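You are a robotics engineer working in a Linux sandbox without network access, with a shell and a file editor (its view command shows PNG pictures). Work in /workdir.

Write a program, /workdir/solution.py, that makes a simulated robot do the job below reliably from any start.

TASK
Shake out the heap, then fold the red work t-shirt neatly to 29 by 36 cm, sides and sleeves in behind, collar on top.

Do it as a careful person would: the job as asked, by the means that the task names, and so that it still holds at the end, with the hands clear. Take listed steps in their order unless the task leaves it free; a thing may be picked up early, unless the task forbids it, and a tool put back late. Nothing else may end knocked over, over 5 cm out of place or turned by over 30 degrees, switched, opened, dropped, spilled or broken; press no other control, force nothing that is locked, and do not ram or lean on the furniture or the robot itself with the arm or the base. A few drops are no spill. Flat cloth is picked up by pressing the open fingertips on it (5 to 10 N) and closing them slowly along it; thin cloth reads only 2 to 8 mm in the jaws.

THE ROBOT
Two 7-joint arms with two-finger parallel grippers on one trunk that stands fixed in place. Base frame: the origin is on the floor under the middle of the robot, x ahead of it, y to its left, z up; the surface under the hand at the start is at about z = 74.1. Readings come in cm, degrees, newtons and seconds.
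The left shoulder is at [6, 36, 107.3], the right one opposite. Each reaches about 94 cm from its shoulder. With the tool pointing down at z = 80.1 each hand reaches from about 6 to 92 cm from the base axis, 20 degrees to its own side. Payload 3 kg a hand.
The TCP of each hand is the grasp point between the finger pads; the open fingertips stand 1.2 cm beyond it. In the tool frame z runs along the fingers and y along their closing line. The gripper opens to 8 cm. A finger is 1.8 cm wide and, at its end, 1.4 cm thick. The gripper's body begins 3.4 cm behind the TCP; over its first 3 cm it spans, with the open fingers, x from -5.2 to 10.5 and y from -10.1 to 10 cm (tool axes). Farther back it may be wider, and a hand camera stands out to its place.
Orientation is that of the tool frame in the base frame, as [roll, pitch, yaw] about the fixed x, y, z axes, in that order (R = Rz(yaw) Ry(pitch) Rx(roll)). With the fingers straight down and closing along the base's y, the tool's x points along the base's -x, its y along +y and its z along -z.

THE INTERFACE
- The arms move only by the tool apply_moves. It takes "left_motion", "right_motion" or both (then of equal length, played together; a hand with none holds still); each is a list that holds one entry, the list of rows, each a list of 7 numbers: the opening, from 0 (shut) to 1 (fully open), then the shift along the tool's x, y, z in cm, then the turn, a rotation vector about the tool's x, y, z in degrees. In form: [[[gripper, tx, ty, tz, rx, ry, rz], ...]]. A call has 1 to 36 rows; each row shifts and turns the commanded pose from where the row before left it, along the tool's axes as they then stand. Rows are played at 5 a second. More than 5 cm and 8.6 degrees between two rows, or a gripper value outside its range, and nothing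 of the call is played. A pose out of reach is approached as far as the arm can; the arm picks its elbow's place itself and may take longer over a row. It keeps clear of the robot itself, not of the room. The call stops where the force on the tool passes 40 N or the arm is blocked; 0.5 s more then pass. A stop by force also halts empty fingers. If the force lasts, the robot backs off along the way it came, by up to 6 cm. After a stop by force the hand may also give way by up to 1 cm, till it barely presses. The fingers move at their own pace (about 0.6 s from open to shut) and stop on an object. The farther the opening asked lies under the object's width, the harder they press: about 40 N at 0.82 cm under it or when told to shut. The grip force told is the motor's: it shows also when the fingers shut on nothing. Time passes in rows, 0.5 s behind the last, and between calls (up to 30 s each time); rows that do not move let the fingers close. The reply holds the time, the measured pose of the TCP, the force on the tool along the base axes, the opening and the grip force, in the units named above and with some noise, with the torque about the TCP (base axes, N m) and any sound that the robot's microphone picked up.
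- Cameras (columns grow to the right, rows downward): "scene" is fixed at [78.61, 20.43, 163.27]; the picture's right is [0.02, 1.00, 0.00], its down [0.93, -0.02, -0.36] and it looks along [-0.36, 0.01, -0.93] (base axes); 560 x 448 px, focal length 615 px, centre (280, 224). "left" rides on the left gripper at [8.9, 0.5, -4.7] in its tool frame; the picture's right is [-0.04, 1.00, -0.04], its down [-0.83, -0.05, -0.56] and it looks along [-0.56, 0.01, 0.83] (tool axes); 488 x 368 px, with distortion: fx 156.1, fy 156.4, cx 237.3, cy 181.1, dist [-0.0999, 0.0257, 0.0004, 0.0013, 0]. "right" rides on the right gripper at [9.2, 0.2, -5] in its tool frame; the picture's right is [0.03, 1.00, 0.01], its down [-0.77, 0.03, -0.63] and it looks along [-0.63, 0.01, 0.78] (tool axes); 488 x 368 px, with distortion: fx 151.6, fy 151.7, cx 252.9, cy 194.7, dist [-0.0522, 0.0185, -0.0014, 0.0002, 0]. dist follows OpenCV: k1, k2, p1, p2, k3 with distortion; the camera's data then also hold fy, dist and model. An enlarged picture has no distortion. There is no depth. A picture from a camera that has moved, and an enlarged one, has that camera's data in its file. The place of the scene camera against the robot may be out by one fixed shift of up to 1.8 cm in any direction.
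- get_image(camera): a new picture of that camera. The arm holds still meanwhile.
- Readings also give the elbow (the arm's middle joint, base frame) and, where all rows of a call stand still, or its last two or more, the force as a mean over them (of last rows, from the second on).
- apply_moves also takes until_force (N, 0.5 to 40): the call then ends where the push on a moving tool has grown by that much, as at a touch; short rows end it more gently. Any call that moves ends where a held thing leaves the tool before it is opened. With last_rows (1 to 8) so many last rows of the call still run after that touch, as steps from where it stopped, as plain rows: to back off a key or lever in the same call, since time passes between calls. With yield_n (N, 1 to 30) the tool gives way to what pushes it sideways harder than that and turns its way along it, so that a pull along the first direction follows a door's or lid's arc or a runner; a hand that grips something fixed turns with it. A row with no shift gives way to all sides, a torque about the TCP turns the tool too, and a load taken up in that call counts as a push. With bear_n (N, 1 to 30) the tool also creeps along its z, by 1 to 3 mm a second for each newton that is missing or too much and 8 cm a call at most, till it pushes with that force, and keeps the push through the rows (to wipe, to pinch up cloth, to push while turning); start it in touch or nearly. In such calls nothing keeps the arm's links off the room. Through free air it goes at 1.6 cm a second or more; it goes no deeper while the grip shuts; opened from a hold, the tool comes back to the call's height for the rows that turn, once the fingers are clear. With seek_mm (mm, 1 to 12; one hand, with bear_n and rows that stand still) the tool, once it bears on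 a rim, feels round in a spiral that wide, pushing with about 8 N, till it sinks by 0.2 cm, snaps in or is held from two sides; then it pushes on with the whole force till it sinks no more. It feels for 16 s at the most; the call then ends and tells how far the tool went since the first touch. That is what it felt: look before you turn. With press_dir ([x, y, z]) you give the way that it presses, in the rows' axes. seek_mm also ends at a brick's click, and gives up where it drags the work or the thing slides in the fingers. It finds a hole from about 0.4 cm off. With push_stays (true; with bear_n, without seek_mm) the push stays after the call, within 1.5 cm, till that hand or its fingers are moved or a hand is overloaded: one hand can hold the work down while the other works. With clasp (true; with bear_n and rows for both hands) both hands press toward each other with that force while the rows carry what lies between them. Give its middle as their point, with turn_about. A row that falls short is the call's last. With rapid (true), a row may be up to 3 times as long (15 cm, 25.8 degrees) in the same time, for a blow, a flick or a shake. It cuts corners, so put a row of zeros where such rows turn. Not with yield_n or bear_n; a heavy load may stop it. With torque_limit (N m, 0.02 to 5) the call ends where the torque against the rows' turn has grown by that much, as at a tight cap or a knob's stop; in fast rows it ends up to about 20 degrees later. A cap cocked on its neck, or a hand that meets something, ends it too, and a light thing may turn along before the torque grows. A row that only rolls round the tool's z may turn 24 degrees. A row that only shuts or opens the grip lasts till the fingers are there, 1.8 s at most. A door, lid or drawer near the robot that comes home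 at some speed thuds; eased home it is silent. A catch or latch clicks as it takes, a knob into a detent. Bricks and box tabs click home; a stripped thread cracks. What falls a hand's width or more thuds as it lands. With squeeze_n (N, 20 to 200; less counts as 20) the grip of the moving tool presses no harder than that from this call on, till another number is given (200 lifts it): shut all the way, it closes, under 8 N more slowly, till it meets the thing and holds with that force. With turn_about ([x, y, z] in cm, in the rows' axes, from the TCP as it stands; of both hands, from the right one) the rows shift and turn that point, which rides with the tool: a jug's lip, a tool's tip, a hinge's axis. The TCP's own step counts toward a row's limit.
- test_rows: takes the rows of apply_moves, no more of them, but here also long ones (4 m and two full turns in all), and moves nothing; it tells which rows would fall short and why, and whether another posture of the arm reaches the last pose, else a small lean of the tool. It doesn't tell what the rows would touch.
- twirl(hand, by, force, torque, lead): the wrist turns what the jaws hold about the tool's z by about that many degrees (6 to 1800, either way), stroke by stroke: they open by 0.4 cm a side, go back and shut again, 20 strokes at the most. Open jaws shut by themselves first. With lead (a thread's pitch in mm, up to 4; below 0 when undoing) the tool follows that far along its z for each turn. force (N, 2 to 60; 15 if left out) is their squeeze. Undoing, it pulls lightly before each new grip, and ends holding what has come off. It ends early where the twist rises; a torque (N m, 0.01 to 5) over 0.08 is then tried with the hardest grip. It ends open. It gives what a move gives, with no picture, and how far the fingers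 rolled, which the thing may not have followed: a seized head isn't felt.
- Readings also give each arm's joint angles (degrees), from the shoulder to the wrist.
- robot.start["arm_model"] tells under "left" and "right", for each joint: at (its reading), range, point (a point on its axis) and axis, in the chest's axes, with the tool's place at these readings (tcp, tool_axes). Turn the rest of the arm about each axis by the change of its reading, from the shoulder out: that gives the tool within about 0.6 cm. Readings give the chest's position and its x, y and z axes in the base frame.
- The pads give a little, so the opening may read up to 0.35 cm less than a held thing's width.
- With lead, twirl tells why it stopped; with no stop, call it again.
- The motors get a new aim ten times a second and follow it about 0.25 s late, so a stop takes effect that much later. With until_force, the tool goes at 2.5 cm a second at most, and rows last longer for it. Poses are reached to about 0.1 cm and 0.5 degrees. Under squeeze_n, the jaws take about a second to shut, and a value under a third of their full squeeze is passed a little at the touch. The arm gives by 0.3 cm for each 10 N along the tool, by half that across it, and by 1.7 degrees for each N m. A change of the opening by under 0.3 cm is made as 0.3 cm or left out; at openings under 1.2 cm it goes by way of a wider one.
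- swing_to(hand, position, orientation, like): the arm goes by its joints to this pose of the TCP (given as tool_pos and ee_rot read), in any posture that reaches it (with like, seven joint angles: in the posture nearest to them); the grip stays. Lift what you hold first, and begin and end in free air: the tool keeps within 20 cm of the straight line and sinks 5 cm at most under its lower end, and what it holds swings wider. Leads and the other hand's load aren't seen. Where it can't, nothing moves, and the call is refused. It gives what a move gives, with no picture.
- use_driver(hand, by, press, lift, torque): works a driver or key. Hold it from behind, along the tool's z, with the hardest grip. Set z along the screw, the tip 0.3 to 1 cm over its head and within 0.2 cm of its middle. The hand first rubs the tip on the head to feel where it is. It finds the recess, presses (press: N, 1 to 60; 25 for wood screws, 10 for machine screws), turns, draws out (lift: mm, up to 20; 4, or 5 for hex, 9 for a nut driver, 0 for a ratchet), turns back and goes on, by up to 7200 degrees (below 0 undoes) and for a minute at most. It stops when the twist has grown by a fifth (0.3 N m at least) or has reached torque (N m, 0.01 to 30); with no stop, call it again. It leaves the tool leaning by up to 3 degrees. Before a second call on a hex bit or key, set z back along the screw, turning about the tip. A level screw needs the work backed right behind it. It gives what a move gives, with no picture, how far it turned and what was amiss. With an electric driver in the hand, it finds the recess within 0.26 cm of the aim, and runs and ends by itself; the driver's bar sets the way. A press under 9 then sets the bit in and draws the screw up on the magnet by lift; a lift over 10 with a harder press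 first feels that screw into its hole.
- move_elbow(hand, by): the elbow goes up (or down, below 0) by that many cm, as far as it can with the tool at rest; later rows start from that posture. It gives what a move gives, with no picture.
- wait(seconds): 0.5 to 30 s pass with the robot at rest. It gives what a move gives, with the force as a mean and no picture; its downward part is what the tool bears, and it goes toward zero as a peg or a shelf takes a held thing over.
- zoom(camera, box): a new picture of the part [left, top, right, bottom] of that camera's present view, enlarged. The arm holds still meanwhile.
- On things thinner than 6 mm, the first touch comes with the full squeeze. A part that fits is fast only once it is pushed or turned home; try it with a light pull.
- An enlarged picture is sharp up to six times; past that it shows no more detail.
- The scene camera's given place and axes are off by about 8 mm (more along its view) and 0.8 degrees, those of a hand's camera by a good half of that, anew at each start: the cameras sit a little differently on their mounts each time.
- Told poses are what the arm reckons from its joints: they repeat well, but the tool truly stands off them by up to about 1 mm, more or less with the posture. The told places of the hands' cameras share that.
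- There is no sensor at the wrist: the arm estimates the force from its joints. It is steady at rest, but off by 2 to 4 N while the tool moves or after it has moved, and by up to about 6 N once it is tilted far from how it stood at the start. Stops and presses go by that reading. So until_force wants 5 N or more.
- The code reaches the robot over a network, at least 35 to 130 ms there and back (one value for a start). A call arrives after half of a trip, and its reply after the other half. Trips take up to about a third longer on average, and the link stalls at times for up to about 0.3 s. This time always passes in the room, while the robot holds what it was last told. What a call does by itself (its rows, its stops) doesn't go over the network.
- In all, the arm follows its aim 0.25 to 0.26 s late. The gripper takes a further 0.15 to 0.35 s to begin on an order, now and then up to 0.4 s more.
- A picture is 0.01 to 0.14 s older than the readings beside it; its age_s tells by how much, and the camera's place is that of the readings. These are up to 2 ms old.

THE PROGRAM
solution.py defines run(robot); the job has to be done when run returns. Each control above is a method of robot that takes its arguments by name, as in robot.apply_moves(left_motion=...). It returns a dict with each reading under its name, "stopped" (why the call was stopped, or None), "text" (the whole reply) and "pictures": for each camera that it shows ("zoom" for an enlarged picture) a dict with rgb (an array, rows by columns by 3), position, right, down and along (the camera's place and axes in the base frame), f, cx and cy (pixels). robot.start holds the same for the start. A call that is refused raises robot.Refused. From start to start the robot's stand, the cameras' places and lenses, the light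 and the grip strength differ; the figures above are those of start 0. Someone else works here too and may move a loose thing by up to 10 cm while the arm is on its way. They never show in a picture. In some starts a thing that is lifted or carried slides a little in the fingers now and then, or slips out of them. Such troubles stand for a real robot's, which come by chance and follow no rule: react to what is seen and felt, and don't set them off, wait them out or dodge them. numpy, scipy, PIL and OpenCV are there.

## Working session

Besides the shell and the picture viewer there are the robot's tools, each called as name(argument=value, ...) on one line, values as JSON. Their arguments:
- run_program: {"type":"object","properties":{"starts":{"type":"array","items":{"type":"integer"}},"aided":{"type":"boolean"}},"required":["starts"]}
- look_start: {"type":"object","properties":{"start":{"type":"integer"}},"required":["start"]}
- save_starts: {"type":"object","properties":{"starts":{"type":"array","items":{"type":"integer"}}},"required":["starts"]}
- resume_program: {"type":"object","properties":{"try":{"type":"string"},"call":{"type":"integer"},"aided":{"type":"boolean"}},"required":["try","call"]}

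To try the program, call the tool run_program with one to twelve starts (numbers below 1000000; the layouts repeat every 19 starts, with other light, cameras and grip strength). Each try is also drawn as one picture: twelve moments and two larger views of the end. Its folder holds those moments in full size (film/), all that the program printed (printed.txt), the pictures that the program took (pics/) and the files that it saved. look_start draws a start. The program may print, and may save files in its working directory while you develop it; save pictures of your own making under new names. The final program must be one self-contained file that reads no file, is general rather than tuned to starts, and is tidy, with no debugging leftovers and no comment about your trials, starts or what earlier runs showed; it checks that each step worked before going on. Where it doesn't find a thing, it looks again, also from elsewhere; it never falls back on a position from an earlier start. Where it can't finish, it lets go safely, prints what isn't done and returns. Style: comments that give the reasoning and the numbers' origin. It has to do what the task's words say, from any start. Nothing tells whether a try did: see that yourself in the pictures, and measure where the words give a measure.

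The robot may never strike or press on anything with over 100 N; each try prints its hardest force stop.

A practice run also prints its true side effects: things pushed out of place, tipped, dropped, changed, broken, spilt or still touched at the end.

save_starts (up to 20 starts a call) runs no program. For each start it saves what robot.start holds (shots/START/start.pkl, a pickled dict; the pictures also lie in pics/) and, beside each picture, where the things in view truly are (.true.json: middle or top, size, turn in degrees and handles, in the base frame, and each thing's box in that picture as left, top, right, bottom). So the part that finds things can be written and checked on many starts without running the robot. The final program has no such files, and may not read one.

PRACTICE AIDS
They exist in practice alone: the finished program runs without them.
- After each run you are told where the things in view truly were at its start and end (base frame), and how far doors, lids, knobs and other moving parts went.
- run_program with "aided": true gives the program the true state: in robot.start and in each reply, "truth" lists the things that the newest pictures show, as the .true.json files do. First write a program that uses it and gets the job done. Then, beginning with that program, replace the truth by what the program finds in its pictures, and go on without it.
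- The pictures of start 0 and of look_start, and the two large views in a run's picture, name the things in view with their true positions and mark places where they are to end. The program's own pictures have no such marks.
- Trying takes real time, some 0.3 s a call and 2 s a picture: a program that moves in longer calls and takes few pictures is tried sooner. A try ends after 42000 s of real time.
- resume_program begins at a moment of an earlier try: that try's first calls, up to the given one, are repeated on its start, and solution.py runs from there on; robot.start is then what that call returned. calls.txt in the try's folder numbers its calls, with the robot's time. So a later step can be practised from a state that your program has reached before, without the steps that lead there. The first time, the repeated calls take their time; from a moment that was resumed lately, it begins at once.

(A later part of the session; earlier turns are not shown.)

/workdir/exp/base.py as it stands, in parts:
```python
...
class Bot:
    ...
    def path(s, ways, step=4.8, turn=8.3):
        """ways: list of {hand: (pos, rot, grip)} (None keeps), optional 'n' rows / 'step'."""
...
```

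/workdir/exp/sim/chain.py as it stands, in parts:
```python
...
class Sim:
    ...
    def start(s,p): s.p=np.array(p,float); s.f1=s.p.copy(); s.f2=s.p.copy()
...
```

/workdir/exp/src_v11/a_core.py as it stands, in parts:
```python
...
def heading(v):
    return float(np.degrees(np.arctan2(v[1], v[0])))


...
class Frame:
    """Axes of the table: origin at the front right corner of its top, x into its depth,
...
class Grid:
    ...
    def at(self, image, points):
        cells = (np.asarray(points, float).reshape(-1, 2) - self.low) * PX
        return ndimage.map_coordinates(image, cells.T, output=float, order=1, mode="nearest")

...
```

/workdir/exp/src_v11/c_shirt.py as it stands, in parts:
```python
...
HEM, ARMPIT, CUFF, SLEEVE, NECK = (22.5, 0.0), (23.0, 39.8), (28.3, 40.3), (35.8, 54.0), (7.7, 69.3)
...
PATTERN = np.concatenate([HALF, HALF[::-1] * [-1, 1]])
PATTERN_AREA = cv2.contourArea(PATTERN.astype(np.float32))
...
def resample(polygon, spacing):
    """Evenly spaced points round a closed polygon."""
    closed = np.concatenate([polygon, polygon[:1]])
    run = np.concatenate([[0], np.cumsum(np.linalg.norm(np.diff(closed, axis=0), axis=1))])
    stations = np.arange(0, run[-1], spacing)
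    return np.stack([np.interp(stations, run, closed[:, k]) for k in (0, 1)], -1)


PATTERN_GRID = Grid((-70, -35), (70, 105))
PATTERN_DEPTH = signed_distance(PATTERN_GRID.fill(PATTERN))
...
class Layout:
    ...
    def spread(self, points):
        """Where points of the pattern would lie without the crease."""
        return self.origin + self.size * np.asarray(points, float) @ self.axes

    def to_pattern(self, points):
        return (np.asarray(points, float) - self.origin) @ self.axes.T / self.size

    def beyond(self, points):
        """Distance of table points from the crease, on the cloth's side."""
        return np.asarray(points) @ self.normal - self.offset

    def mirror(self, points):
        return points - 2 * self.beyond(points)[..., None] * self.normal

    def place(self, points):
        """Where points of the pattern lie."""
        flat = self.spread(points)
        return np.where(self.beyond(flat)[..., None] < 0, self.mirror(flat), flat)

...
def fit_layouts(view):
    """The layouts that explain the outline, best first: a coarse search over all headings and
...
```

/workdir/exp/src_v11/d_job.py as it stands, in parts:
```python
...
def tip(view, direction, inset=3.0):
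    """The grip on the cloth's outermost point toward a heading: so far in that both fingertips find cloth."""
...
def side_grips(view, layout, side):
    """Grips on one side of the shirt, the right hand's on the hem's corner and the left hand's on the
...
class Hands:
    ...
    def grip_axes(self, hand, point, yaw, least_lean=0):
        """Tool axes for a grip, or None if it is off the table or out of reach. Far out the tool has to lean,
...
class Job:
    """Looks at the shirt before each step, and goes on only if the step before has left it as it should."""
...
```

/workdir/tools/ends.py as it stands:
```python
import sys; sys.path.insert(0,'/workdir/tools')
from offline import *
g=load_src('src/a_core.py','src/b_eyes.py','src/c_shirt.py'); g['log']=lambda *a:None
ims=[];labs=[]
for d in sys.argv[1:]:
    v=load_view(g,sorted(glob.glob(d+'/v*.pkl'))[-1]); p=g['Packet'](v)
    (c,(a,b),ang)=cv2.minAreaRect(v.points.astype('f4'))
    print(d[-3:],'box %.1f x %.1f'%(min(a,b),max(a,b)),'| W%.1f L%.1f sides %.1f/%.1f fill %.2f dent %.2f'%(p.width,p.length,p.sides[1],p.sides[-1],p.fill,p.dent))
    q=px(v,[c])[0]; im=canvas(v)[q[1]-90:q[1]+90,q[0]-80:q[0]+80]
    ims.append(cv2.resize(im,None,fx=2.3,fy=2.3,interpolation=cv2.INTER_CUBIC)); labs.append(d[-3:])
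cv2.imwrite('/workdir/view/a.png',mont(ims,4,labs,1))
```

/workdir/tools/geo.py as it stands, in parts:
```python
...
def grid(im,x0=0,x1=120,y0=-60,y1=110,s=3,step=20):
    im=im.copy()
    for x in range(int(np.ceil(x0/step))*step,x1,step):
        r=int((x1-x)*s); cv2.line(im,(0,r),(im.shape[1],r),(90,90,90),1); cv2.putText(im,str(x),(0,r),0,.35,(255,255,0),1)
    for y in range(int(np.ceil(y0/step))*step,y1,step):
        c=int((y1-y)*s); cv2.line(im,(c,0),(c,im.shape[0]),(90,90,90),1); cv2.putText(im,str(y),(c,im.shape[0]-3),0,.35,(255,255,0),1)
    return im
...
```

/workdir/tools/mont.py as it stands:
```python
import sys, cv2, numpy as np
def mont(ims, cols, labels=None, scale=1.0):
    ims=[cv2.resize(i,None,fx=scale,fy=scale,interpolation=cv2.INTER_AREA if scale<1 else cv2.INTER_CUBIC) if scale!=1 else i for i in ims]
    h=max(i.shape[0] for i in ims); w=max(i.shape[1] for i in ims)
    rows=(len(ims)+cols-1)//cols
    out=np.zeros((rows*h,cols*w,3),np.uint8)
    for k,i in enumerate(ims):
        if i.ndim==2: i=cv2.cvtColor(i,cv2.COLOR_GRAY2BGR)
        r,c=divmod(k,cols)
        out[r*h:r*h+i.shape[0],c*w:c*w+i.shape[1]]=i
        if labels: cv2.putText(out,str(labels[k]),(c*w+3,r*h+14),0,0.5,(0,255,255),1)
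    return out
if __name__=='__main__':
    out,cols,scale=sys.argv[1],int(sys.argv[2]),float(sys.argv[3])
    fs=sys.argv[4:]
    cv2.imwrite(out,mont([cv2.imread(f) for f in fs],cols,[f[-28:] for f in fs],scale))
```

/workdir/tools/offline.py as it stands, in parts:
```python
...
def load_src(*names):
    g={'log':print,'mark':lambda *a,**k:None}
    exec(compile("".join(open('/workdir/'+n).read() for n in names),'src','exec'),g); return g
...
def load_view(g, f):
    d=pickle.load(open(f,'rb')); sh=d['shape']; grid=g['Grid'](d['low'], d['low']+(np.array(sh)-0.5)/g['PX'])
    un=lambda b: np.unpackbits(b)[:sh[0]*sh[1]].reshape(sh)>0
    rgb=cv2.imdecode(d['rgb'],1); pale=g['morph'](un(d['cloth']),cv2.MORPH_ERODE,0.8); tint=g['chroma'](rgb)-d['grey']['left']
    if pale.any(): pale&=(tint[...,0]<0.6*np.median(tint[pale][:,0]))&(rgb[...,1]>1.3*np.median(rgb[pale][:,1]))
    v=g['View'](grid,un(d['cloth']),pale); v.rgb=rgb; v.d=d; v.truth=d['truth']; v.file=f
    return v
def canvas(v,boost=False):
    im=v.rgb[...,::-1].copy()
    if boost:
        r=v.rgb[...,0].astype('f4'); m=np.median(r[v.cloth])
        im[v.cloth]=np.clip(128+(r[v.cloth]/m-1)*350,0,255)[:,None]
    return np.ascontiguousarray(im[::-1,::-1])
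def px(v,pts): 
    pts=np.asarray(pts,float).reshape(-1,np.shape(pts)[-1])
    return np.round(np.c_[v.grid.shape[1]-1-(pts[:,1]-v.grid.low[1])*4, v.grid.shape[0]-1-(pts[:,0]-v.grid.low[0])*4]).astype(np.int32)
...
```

View /workdir/view/a.png

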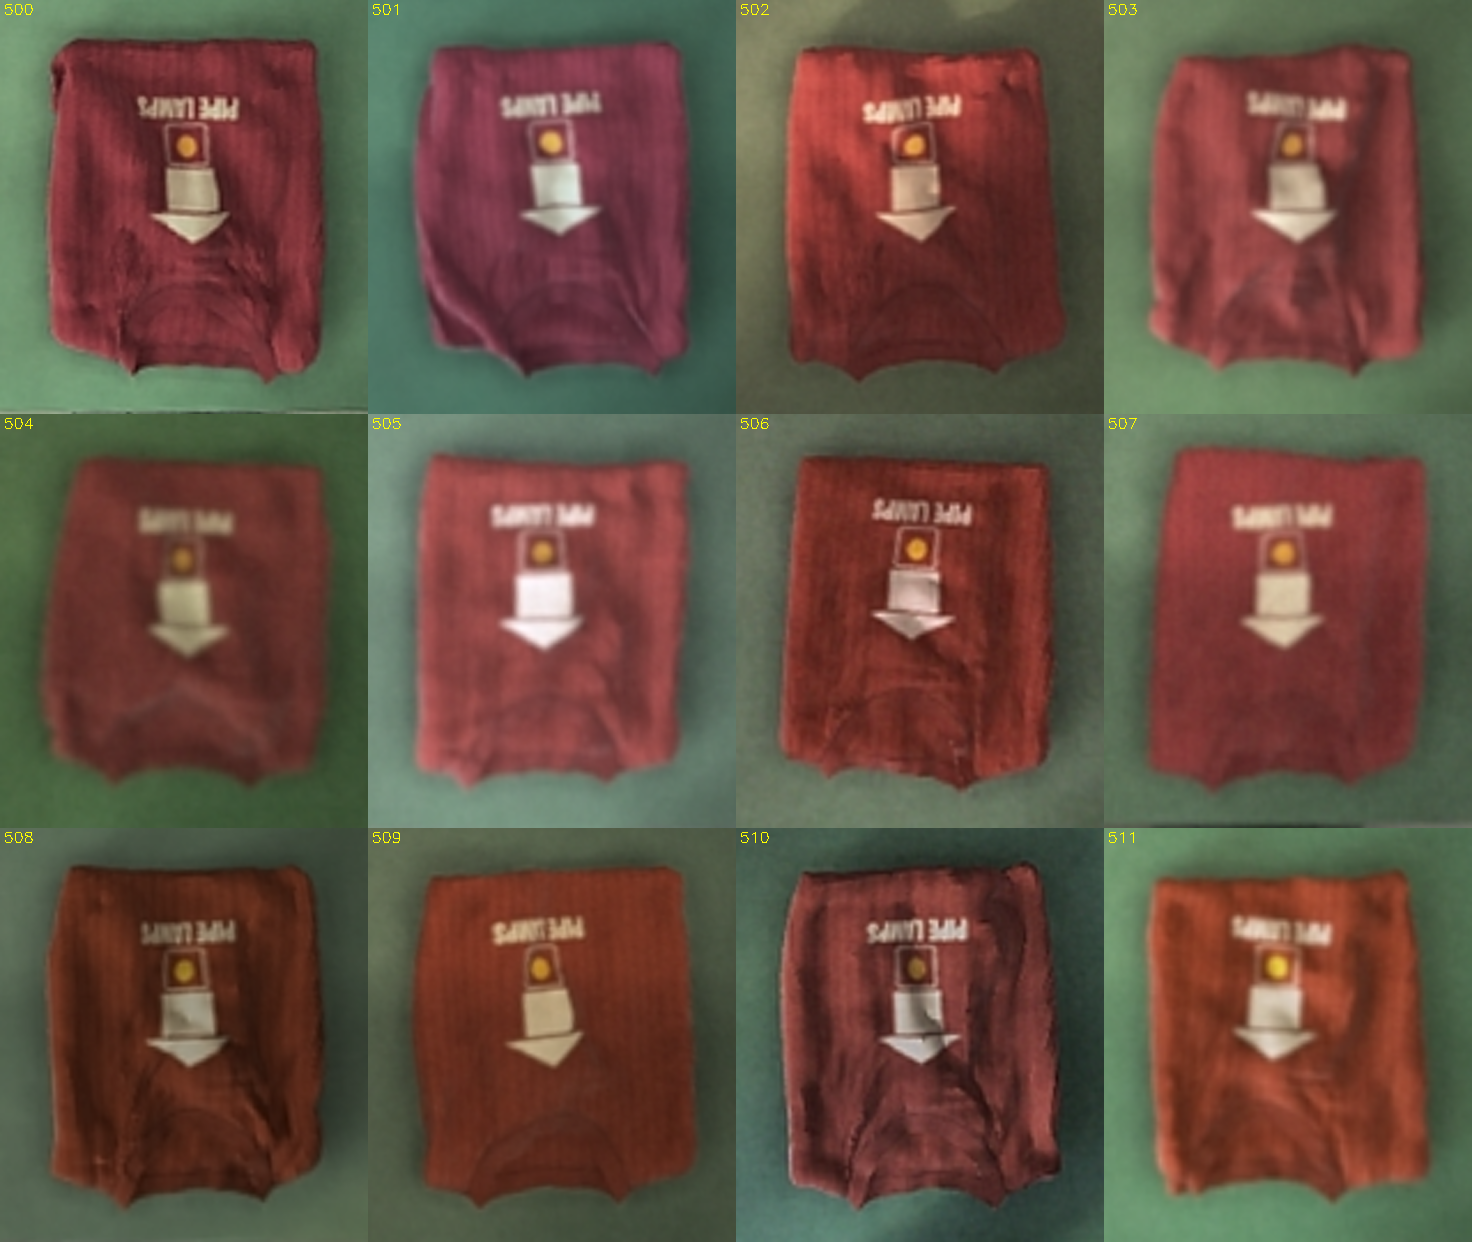

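```bash
cd /workdir && python - <<'EOF'
import sys,glob,cv2; sys.path.insert(0,'tools')
from mont import mont
fs=sorted(glob.glob('runs/025_start502/v*.jpg'))
cv2.imwrite('view/a.png',mont([cv2.imread(f)[-340:,90:560] for f in fs],6,[f.split('/')[-1][:-4] for f in fs],0.62))
ds=sorted(glob.glob('runs/025_*'))
cv2.imwrite('view/b.png',mont([cv2.imread(sorted(glob.glob(d+'/film/*.png'))[-1])[150:,40:500] for d in ds],4,[d[-3:] for d in ds],1.0))
EOF
```

```text
(no output)
```

View /workdir/view/a.png

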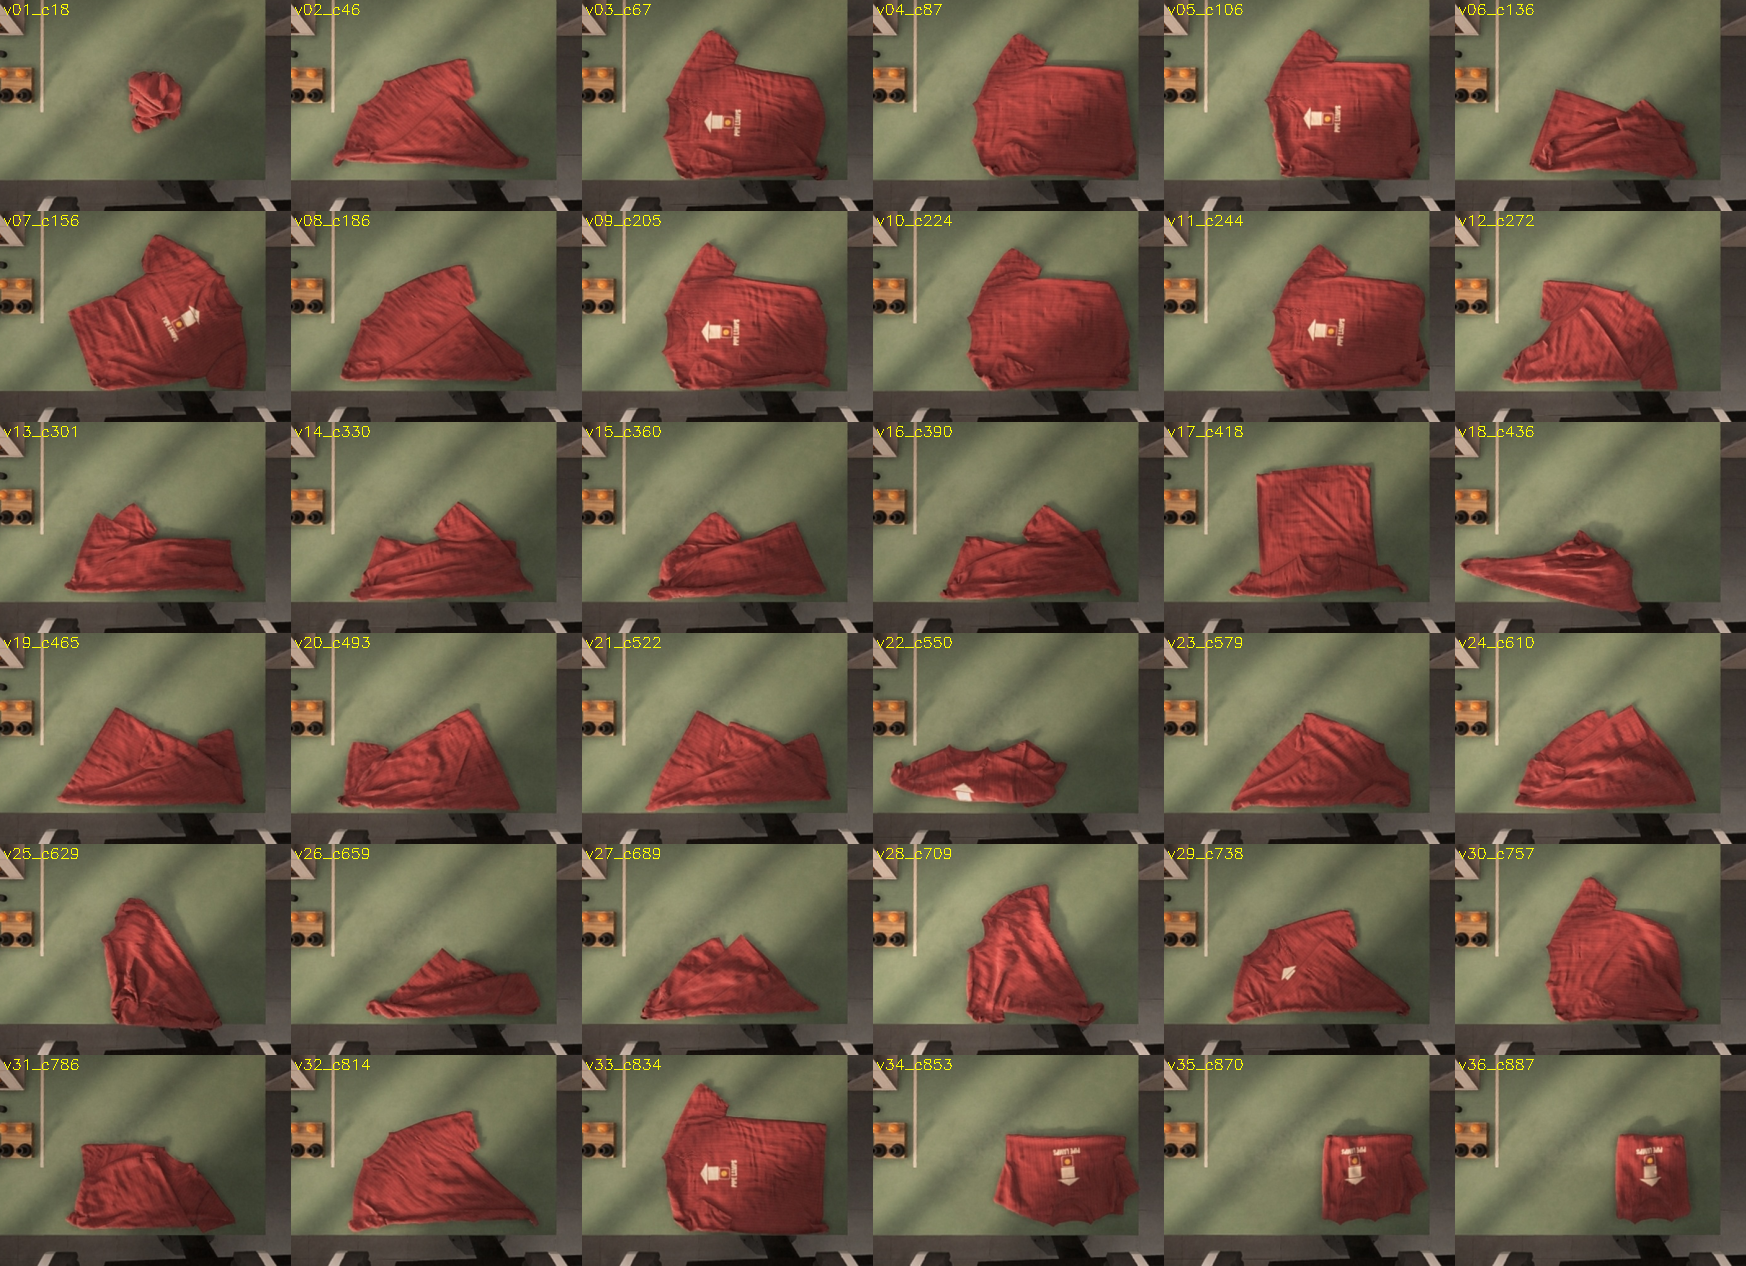

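View /workdir/view/b.png

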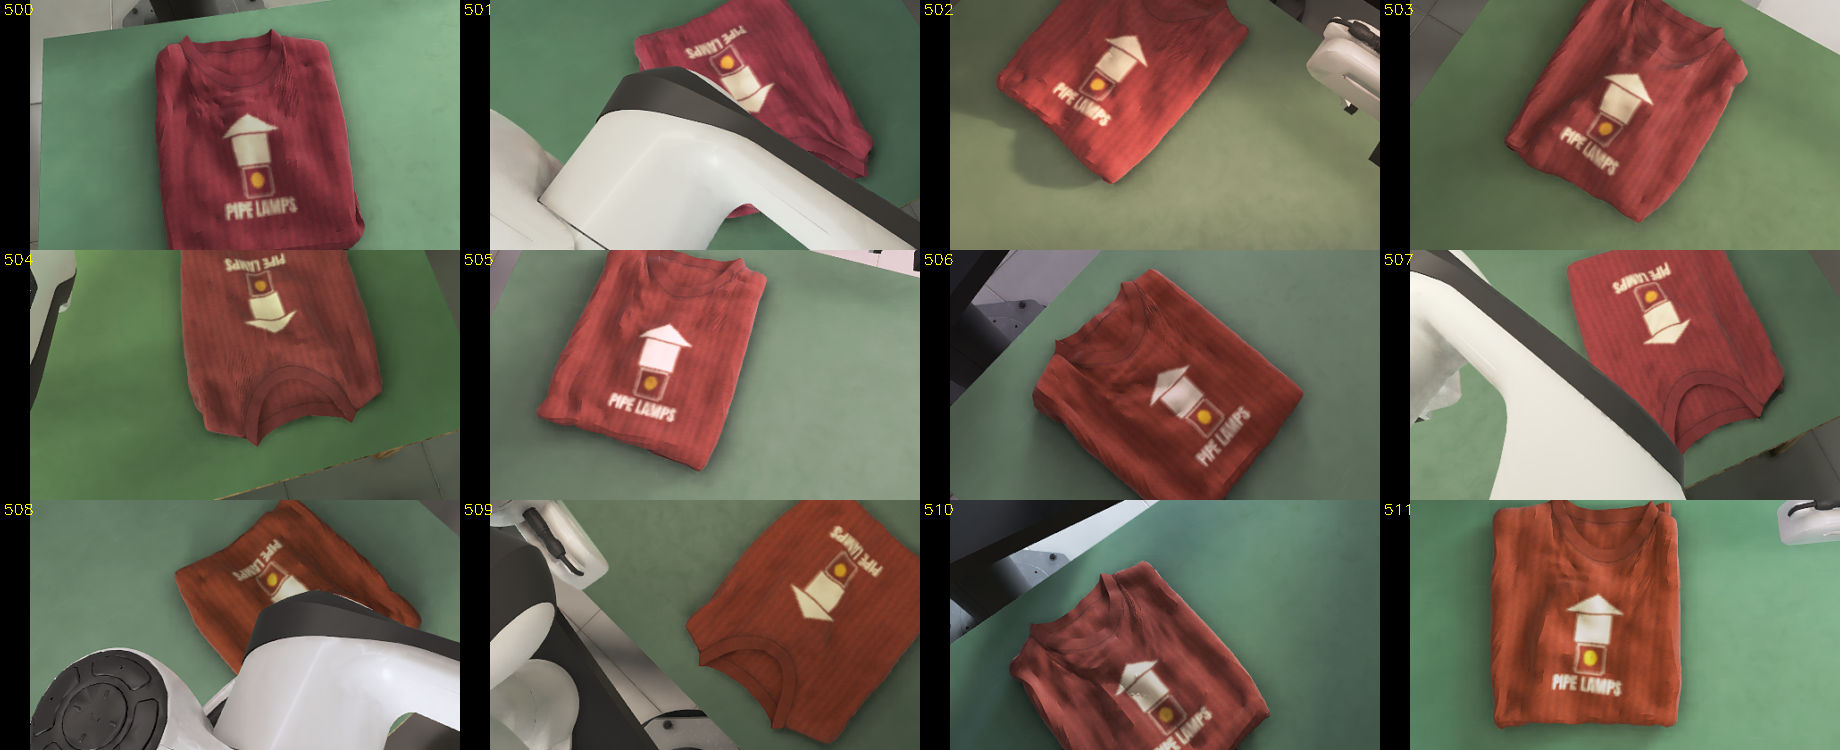

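```bash
cd /workdir && python - <<'EOF'
import sys,glob,cv2; sys.path.insert(0,'tools')
from mont import mont
for out,ns in (('a',(505,506,507)),('b',(503,508,511,501,510))):
    fs=[f for n in ns for f in sorted(glob.glob(f'runs/025_start{n}/v*.jpg'))[:-3]]
    cv2.imwrite(f'view/{out}.png',mont([cv2.imread(f)[-340:,90:560] for f in fs],6,[f.split('start')[-1][:-4] for f in fs],0.62))
EOF
python tools/foldseq.py 0.5 runs/025_* >/tmp/fs.txt; cat /tmp/fs.txt; python - <<'EOF'
import sys,glob,cv2; sys.path.insert(0,'/workdir/tools')
from mont import mont
fs=[f for n in (505,506,507) for f in sorted(glob.glob(f'/workdir/runs/025_start{n}/v*.jpg'))[:-3]]
cv2.imwrite('/workdir/view/a.png',mont([cv2.imread(f)[-340:,90:560] for f in fs],6,[f.split('start')[-1][:-4] for f in fs],0.62))
EOF
```

```text
500 v04 F 67.4 48.0 3.7 0.944 | L36.5 W56.9 23.3/29.7 f0.82 | L36.1 W45.9 13.9/30.3 f0.86 | L36.5 W29.0 15.0/14.2 f0.94
501 v05 F 67.2 47.3 1.0 0.939 | L35.4 W49.7 23.0/25.7 f0.90 | L35.4 W39.7 14.8/24.6 f0.92 | L35.6 W29.0 15.1/14.3 f0.93
502 v33 F 65.2 46.6 1.8 0.904 | L36.5 W57.2 27.4/25.6 f0.81 | L35.5 W41.7 13.1/26.2 f0.84 | L35.7 W29.1 13.9/14.8 f0.92
503 v07 F 65.4 45.8 4.2 0.886 | L34.7 W55.0 26.3/25.5 f0.84 | L34.4 W40.5 13.9/25.0 f0.86 | L34.4 W28.8 15.5/13.3 f0.93
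504 v04 F 66.5 44.3 1.7 0.891 | L34.9 W54.4 25.8/25.0 f0.82 | L34.5 W40.5 13.3/25.4 f0.85 | L34.5 W29.8 14.5/15.4 f0.92
505 v12 F 64.9 48.8 4.8 0.911 | L35.9 W54.3 25.8/25.9 f0.85 | L35.5 W40.6 12.8/26.1 f0.87 | L35.5 W28.6 13.5/15.4 f0.94
506 v12 F 66.0 46.8 9.9 0.894 | L35.4 W54.6 25.6/28.2 f0.86 | L35.1 W42.9 13.5/28.7 f0.88 | L35.4 W28.7 13.7/15.1 f0.94
507 v11 F 65.1 45.3 2.0 0.886 | L37.1 W59.7 28.5/28.2 f0.80 | L37.3 W45.2 13.1/29.5 f0.79 | L36.8 W28.9 13.6/15.5 f0.93
508 v07 F 66.4 47.4 1.8 0.930 | L36.1 W58.4 27.7/29.1 f0.83 | L35.7 W44.4 13.3/30.0 f0.86 | L36.0 W28.7 14.8/14.3 f0.93
509 v03 F 66.5 46.4 2.2 0.920 | L36.1 W58.3 28.3/27.0 f0.83 | L35.8 W40.0 13.2/26.3 f0.89 | L35.9 W29.7 14.0/15.8 f0.94
510 v05 F 67.5 47.5 1.7 0.945 | L36.0 W55.3 27.6/25.5 f0.84 | L36.4 W38.5 13.1/25.2 f0.90 | L36.6 W29.0 14.6/14.8 f0.93
511 v08 F 66.5 46.9 5.8 0.891 | L34.7 W54.0 26.4/26.3 f0.86 | L34.6 W40.2 12.6/26.3 f0.89 | L34.3 W28.5 13.4/15.5 f0.95
```

View /workdir/view/a.png

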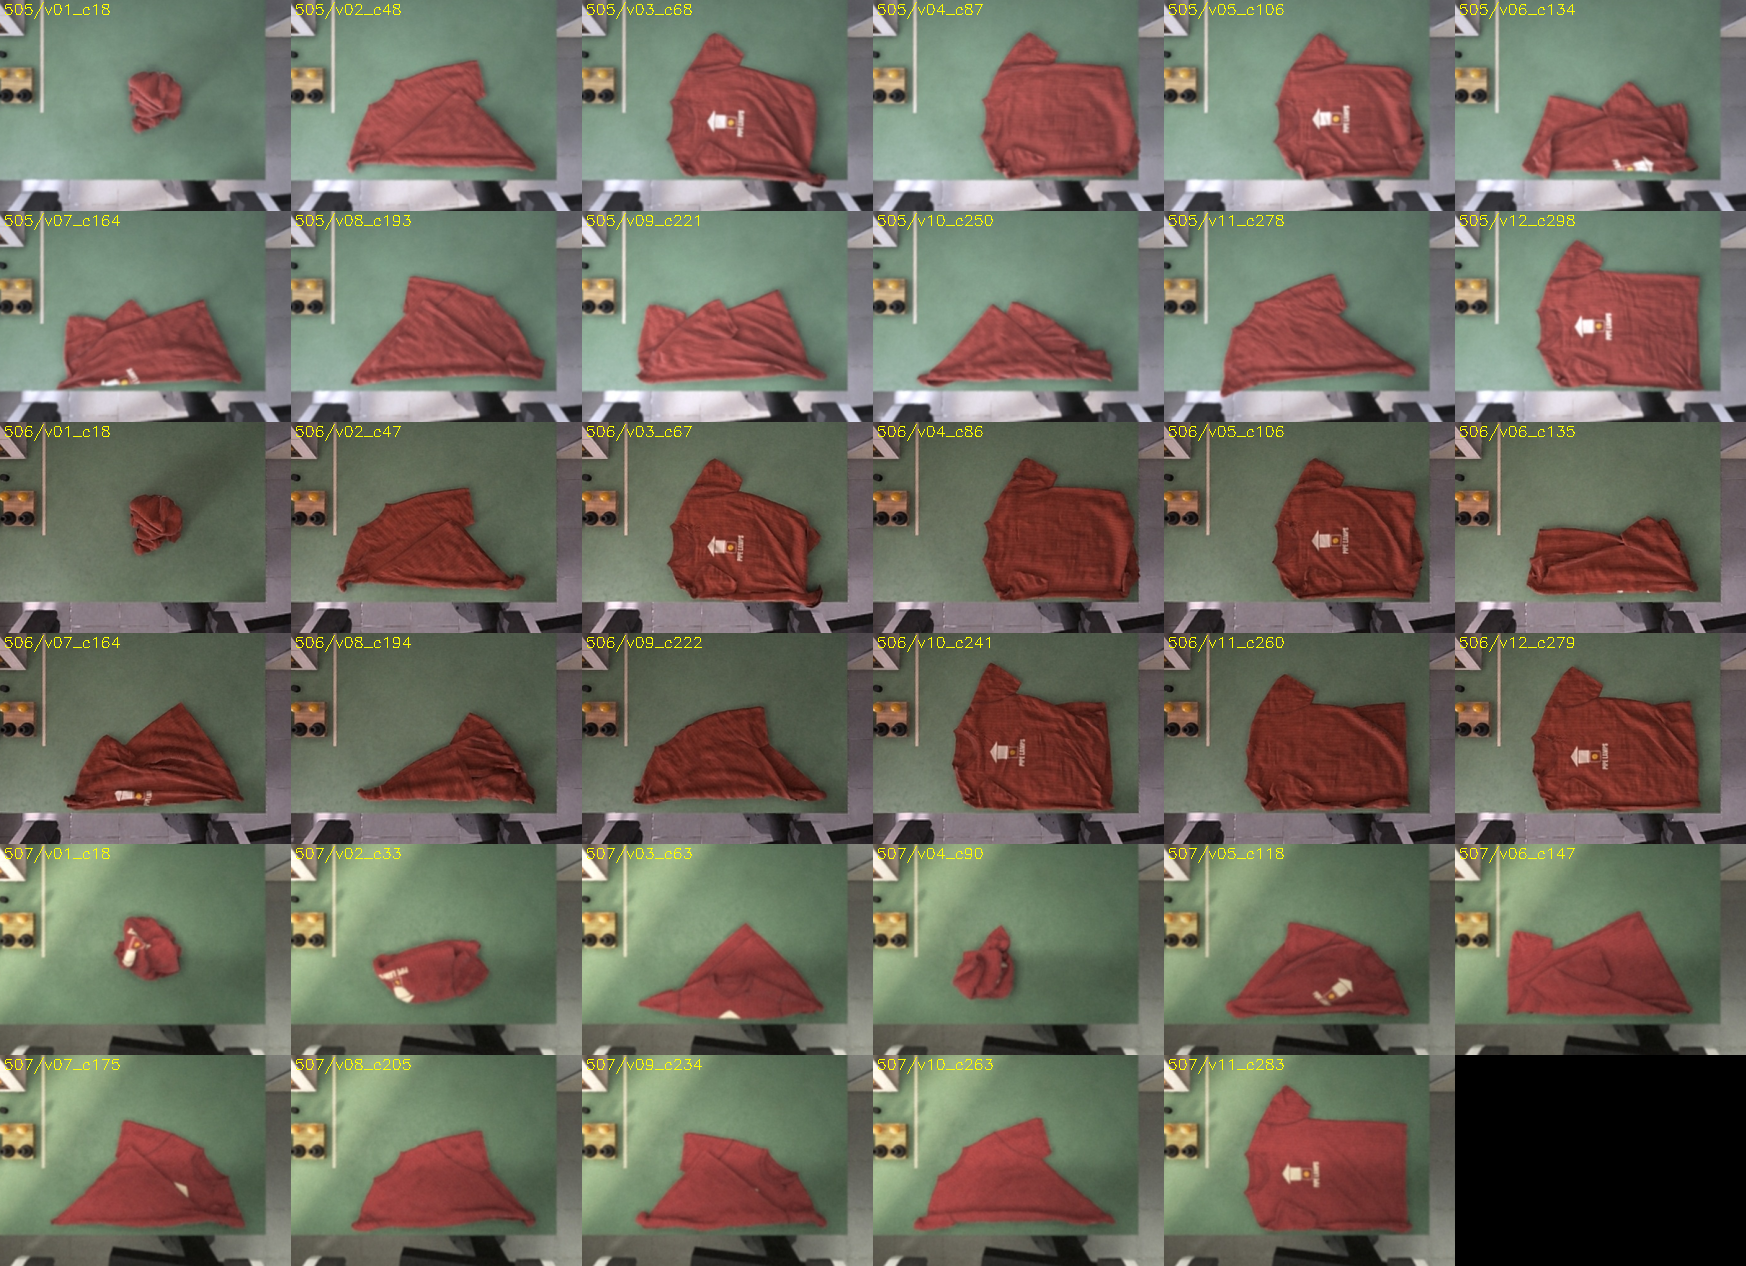

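View /workdir/view/b.png

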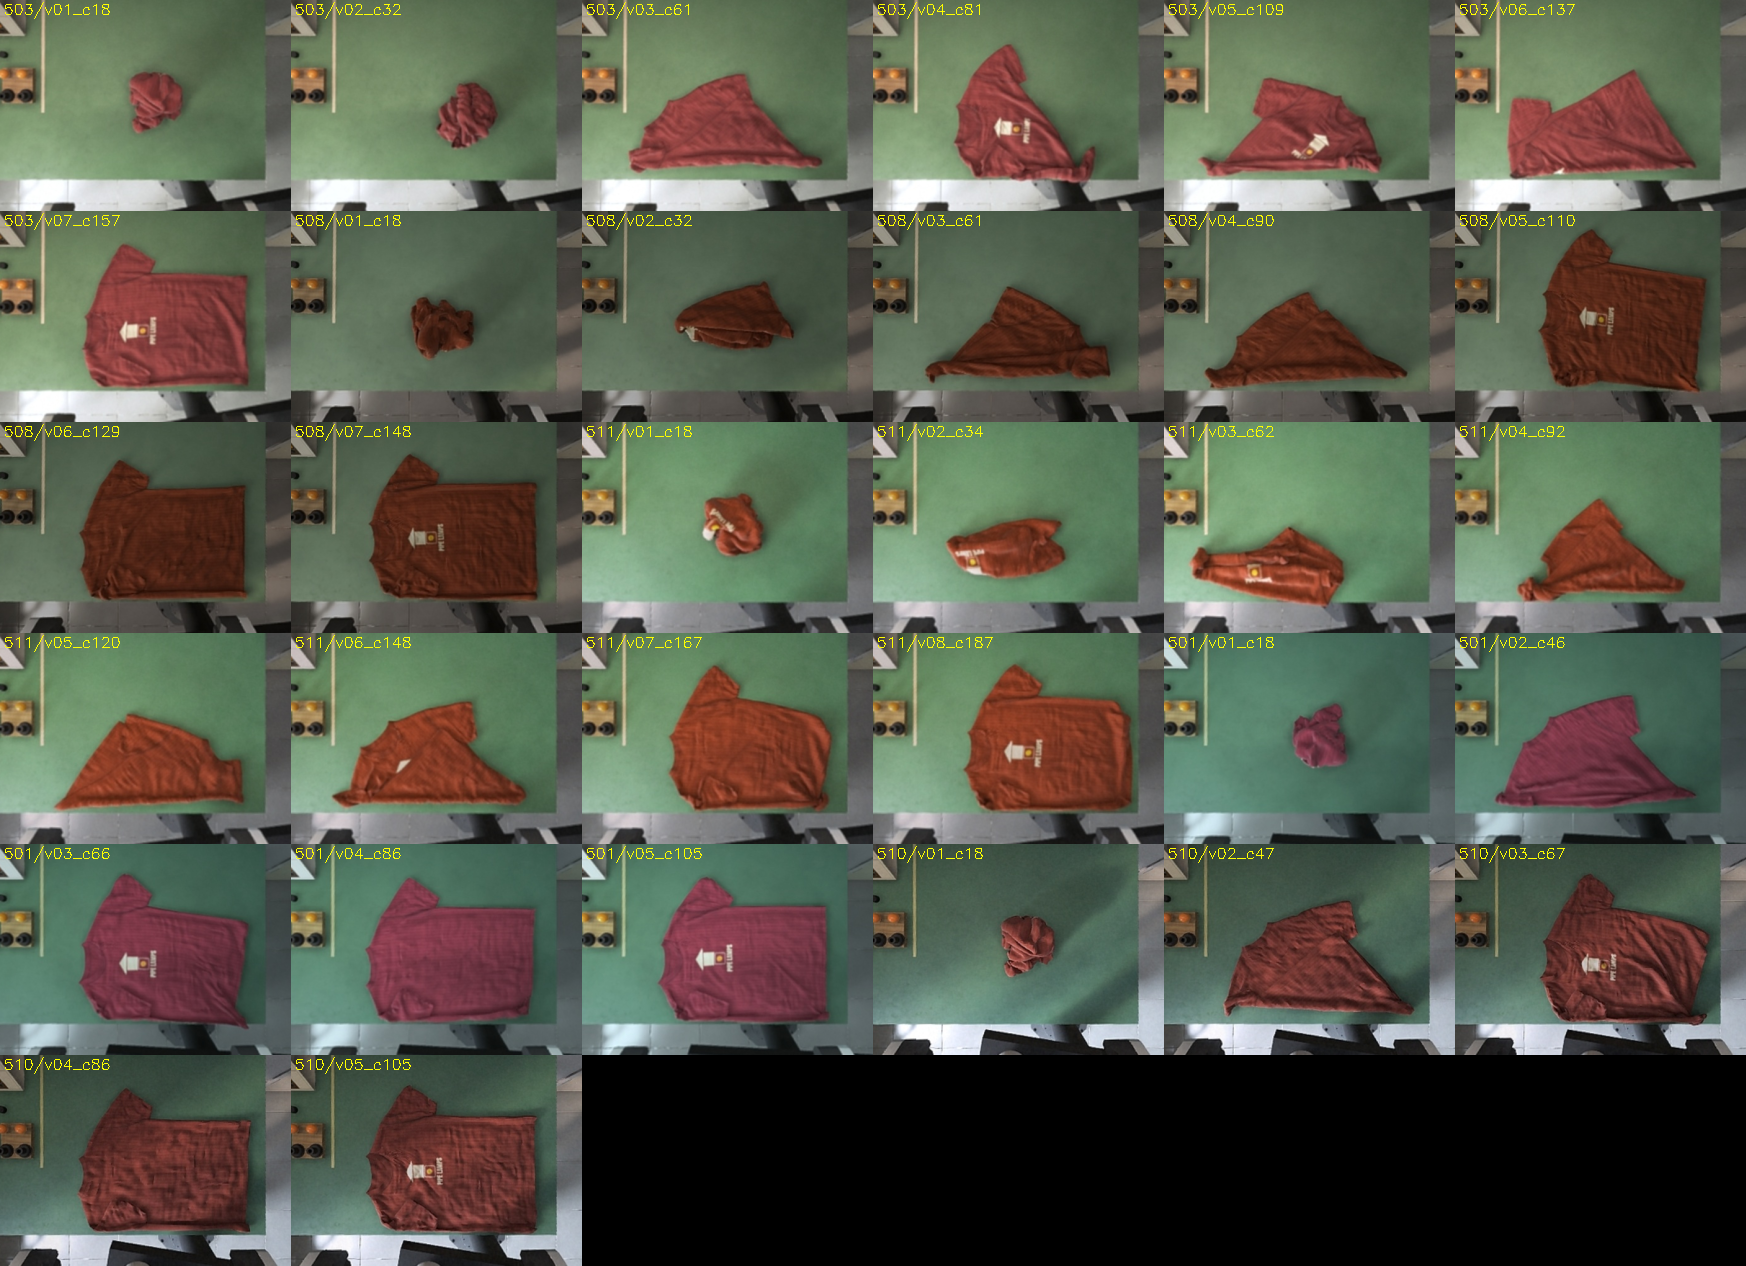

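```bash
cd /workdir && cat > tools/why.py <<'EOF'
import sys; sys.path.insert(0,'/workdir/tools')
from offline import *
g=load_src('src/a_core.py','src/b_eyes.py','src/c_shirt.py','src/d_job.py'); g['log']=lambda *a:None
globals().update({k:v for k,v in g.items() if not k.startswith('__')})
np.set_printoptions(precision=1,suppress=True,linewidth=200)
class R: start=pickle.load(open('/workdir/shots/0/start.pkl','rb'))
ims=[];labs=[]
for arg in sys.argv[1:]:
    s,n=arg.split(':'); f=glob.glob(f'runs/{s}/v{int(n):02d}_*.pkl')[0]
    view=load_view(g,f); job=Job(R); job.arms.frame=Frame(view.d['origin'],heading(view.d['axes'][:,0]))
    Ls=fit_layouts(view); print(arg,'area %.2f'%(view.area/PATTERN_AREA),'fits',len(Ls),'->',bool(job.side(view)))
    im=canvas(view)
    for layout in Ls[:2]:
        print('   ',layout.parameters,round(layout.misfit,2))
        cv2.polylines(im,[px(view,layout.place(resample(PATTERN,0.5)))],True,(255,255,0),1)
        for side in (1,-1):
            corner=layout.place([side*HEM[0],0]); sh=[side*22.0,np.interp(22.0,*zip(NECK,SLEEVE))-2.8]
            twin=layout.to_pattern(layout.mirror(layout.spread(sh))); sh=layout.place(sh)
            right=tip(view,-45 if layout.beyond(corner)>20 else -90,2.5); gr=side_grips(view,layout,side)
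            print('       side',side,'corner err %.1f sh beyond %.1f twin %.1f depth %.1f'%(np.linalg.norm(right[0]-corner),layout.beyond(sh),PATTERN_GRID.at(PATTERN_DEPTH,twin)[0],view.grid.at(view.depth,sh)[0]),'line %.0f @%.0f'%(np.linalg.norm(sh-right[0]),heading(sh-right[0])),gr and [job.hands.grip_axes(h,*gr[h]) is not None for h in gr])
    ims.append(im[-340:,90:560]); labs.append(arg)
cv2.imwrite('/workdir/view/a.png',mont(ims,4,labs,0.9))
EOF
python tools/why.py 025_start502:20 025_start507:6 025_start507:8 025_start503:6 025_start506:7 025_start511:4 025_start502:24 025_start502:27
```

```text
025_start502:20 area 0.58 fits 4 -> False
    [ 23.8  25.1 119.2   0.9   1.   -1. ] 0.39
       side 1 corner err 3.9 sh beyond 12.5 twin -4.5 depth 2.0 line 53 @116 None
       side -1 corner err 3.3 sh beyond 23.2 twin 2.4 depth 2.1 line 50 @64 None
    [ 23.   24.7 118.3   0.9   0.3  -1.7] 0.4
       side 1 corner err 3.4 sh beyond 12.4 twin -4.3 depth 2.1 line 53 @116 None
       side -1 corner err 2.9 sh beyond 23.4 twin 2.0 depth 2.0 line 50 @64 None
025_start507:6 area 0.66 fits 4 -> False
    [ 26.6  22.9 116.4   1.    3.8  -0.5] 0.29
       side 1 corner err 3.5 sh beyond 16.0 twin -4.3 depth 2.9 line 54 @114 [True, False]
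       side -1 corner err 0.9 sh beyond 22.0 twin 4.5 depth 5.3 line 54 @68 None
    [ 26.7  22.9 116.6   1.    3.8  -0.5] 0.3
       side 1 corner err 3.5 sh beyond 15.8 twin -4.2 depth 2.8 line 55 @114 [True, False]
       side -1 corner err 1.0 sh beyond 22.2 twin 4.4 depth 5.1 line 54 @68 None
025_start507:8 area 0.53 fits 8 -> False
    [ 28.9  26.4 146.5   1.    6.5   3.4] 0.81
       side 1 corner err 12.2 sh beyond 8.2 twin -1.2 depth 3.4 line 53 @124 None
       side -1 corner err 10.7 sh beyond 33.3 twin 2.6 depth 2.7 line 45 @47 None
    [ 29.   26.4 146.5   1.    6.5   3.4] 0.81
       side 1 corner err 12.2 sh beyond 8.1 twin -1.1 depth 3.4 line 53 @124 None
       side -1 corner err 10.8 sh beyond 33.3 twin 2.6 depth 2.7 line 45 @47 None
025_start503:6 area 0.61 fits 5 -> True
    [ 26.2  24.2 119.    0.9   5.9   2.8] 0.38
       side 1 corner err 3.3 sh beyond 15.5 twin -3.9 depth 3.2 line 53 @117 [True, True]
       side -1 corner err 1.2 sh beyond 21.7 twin 3.9 depth 4.3 line 55 @71 None
    [ 26.2  24.2 119.    0.9   5.9   2.7] 0.38
       side 1 corner err 3.4 sh beyond 15.5 twin -3.9 depth 3.2 line 53 @117 [True, True]
       side -1 corner err 1.2 sh beyond 21.7 twin 3.8 depth 4.2 line 55 @71 None
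025_start506:7 area 0.54 fits 2 -> False
    [ 27.7  21.7 125.6   0.9   6.6   4. ] 0.77
       side 1 corner err 3.0 sh beyond 11.3 twin -3.8 depth -1.9 line 53 @124 None
       side -1 corner err 4.2 sh beyond 23.7 twin 1.9 depth 2.1 line 50 @67 None
    [ -8.1  74.  294.    0.9   6.4   3.7] 0.84
       side 1 corner err 36.2 sh beyond 10.0 twin 1.6 depth 1.9 line 32 @-145 None
       side -1 corner err 71.5 sh beyond 29.2 twin -7.7 depth 4.9 line 34 @37 None
025_start511:4 area 0.39 fits 0 -> False
025_start502:24 area 0.62 fits 8 -> True
    [ 25.2  22.4 136.3   1.    3.4   1. ] 0.62
       side 1 corner err 2.3 sh beyond 3.7 twin 4.7 depth 2.6 line 55 @130 None
       side -1 corner err 7.2 sh beyond 34.3 twin -4.1 depth 4.0 line 47 @49 [True, True]
    [ 20.9  18.7 124.3   1.    4.7   2.9] 0.63
       side 1 corner err 5.2 sh beyond 5.5 twin 1.9 depth 3.1 line 55 @129 None
       side -1 corner err 6.2 sh beyond 31.6 twin -9.8 depth 3.2 line 53 @59 [True, True]
025_start502:27 area 0.43 fits 6 -> True
    [ 21.6  28.  133.7   0.8   6.8   3.8] 0.56
       side 1 corner err 38.1 sh beyond 0.7 twin 2.8 depth 0.6 line 61 @95 None
       side -1 corner err 1.3 sh beyond 28.7 twin -8.1 depth 2.7 line 47 @58 [True, True]
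    [ 21.6  28.  133.7   0.8   6.8   3.7] 0.56
       side 1 corner err 38.1 sh beyond 0.7 twin 2.8 depth 0.6 line 61 @95 None
       side -1 corner err 1.3 sh beyond 28.7 twin -8.1 depth 2.7 line 47 @58 [True, True]
```

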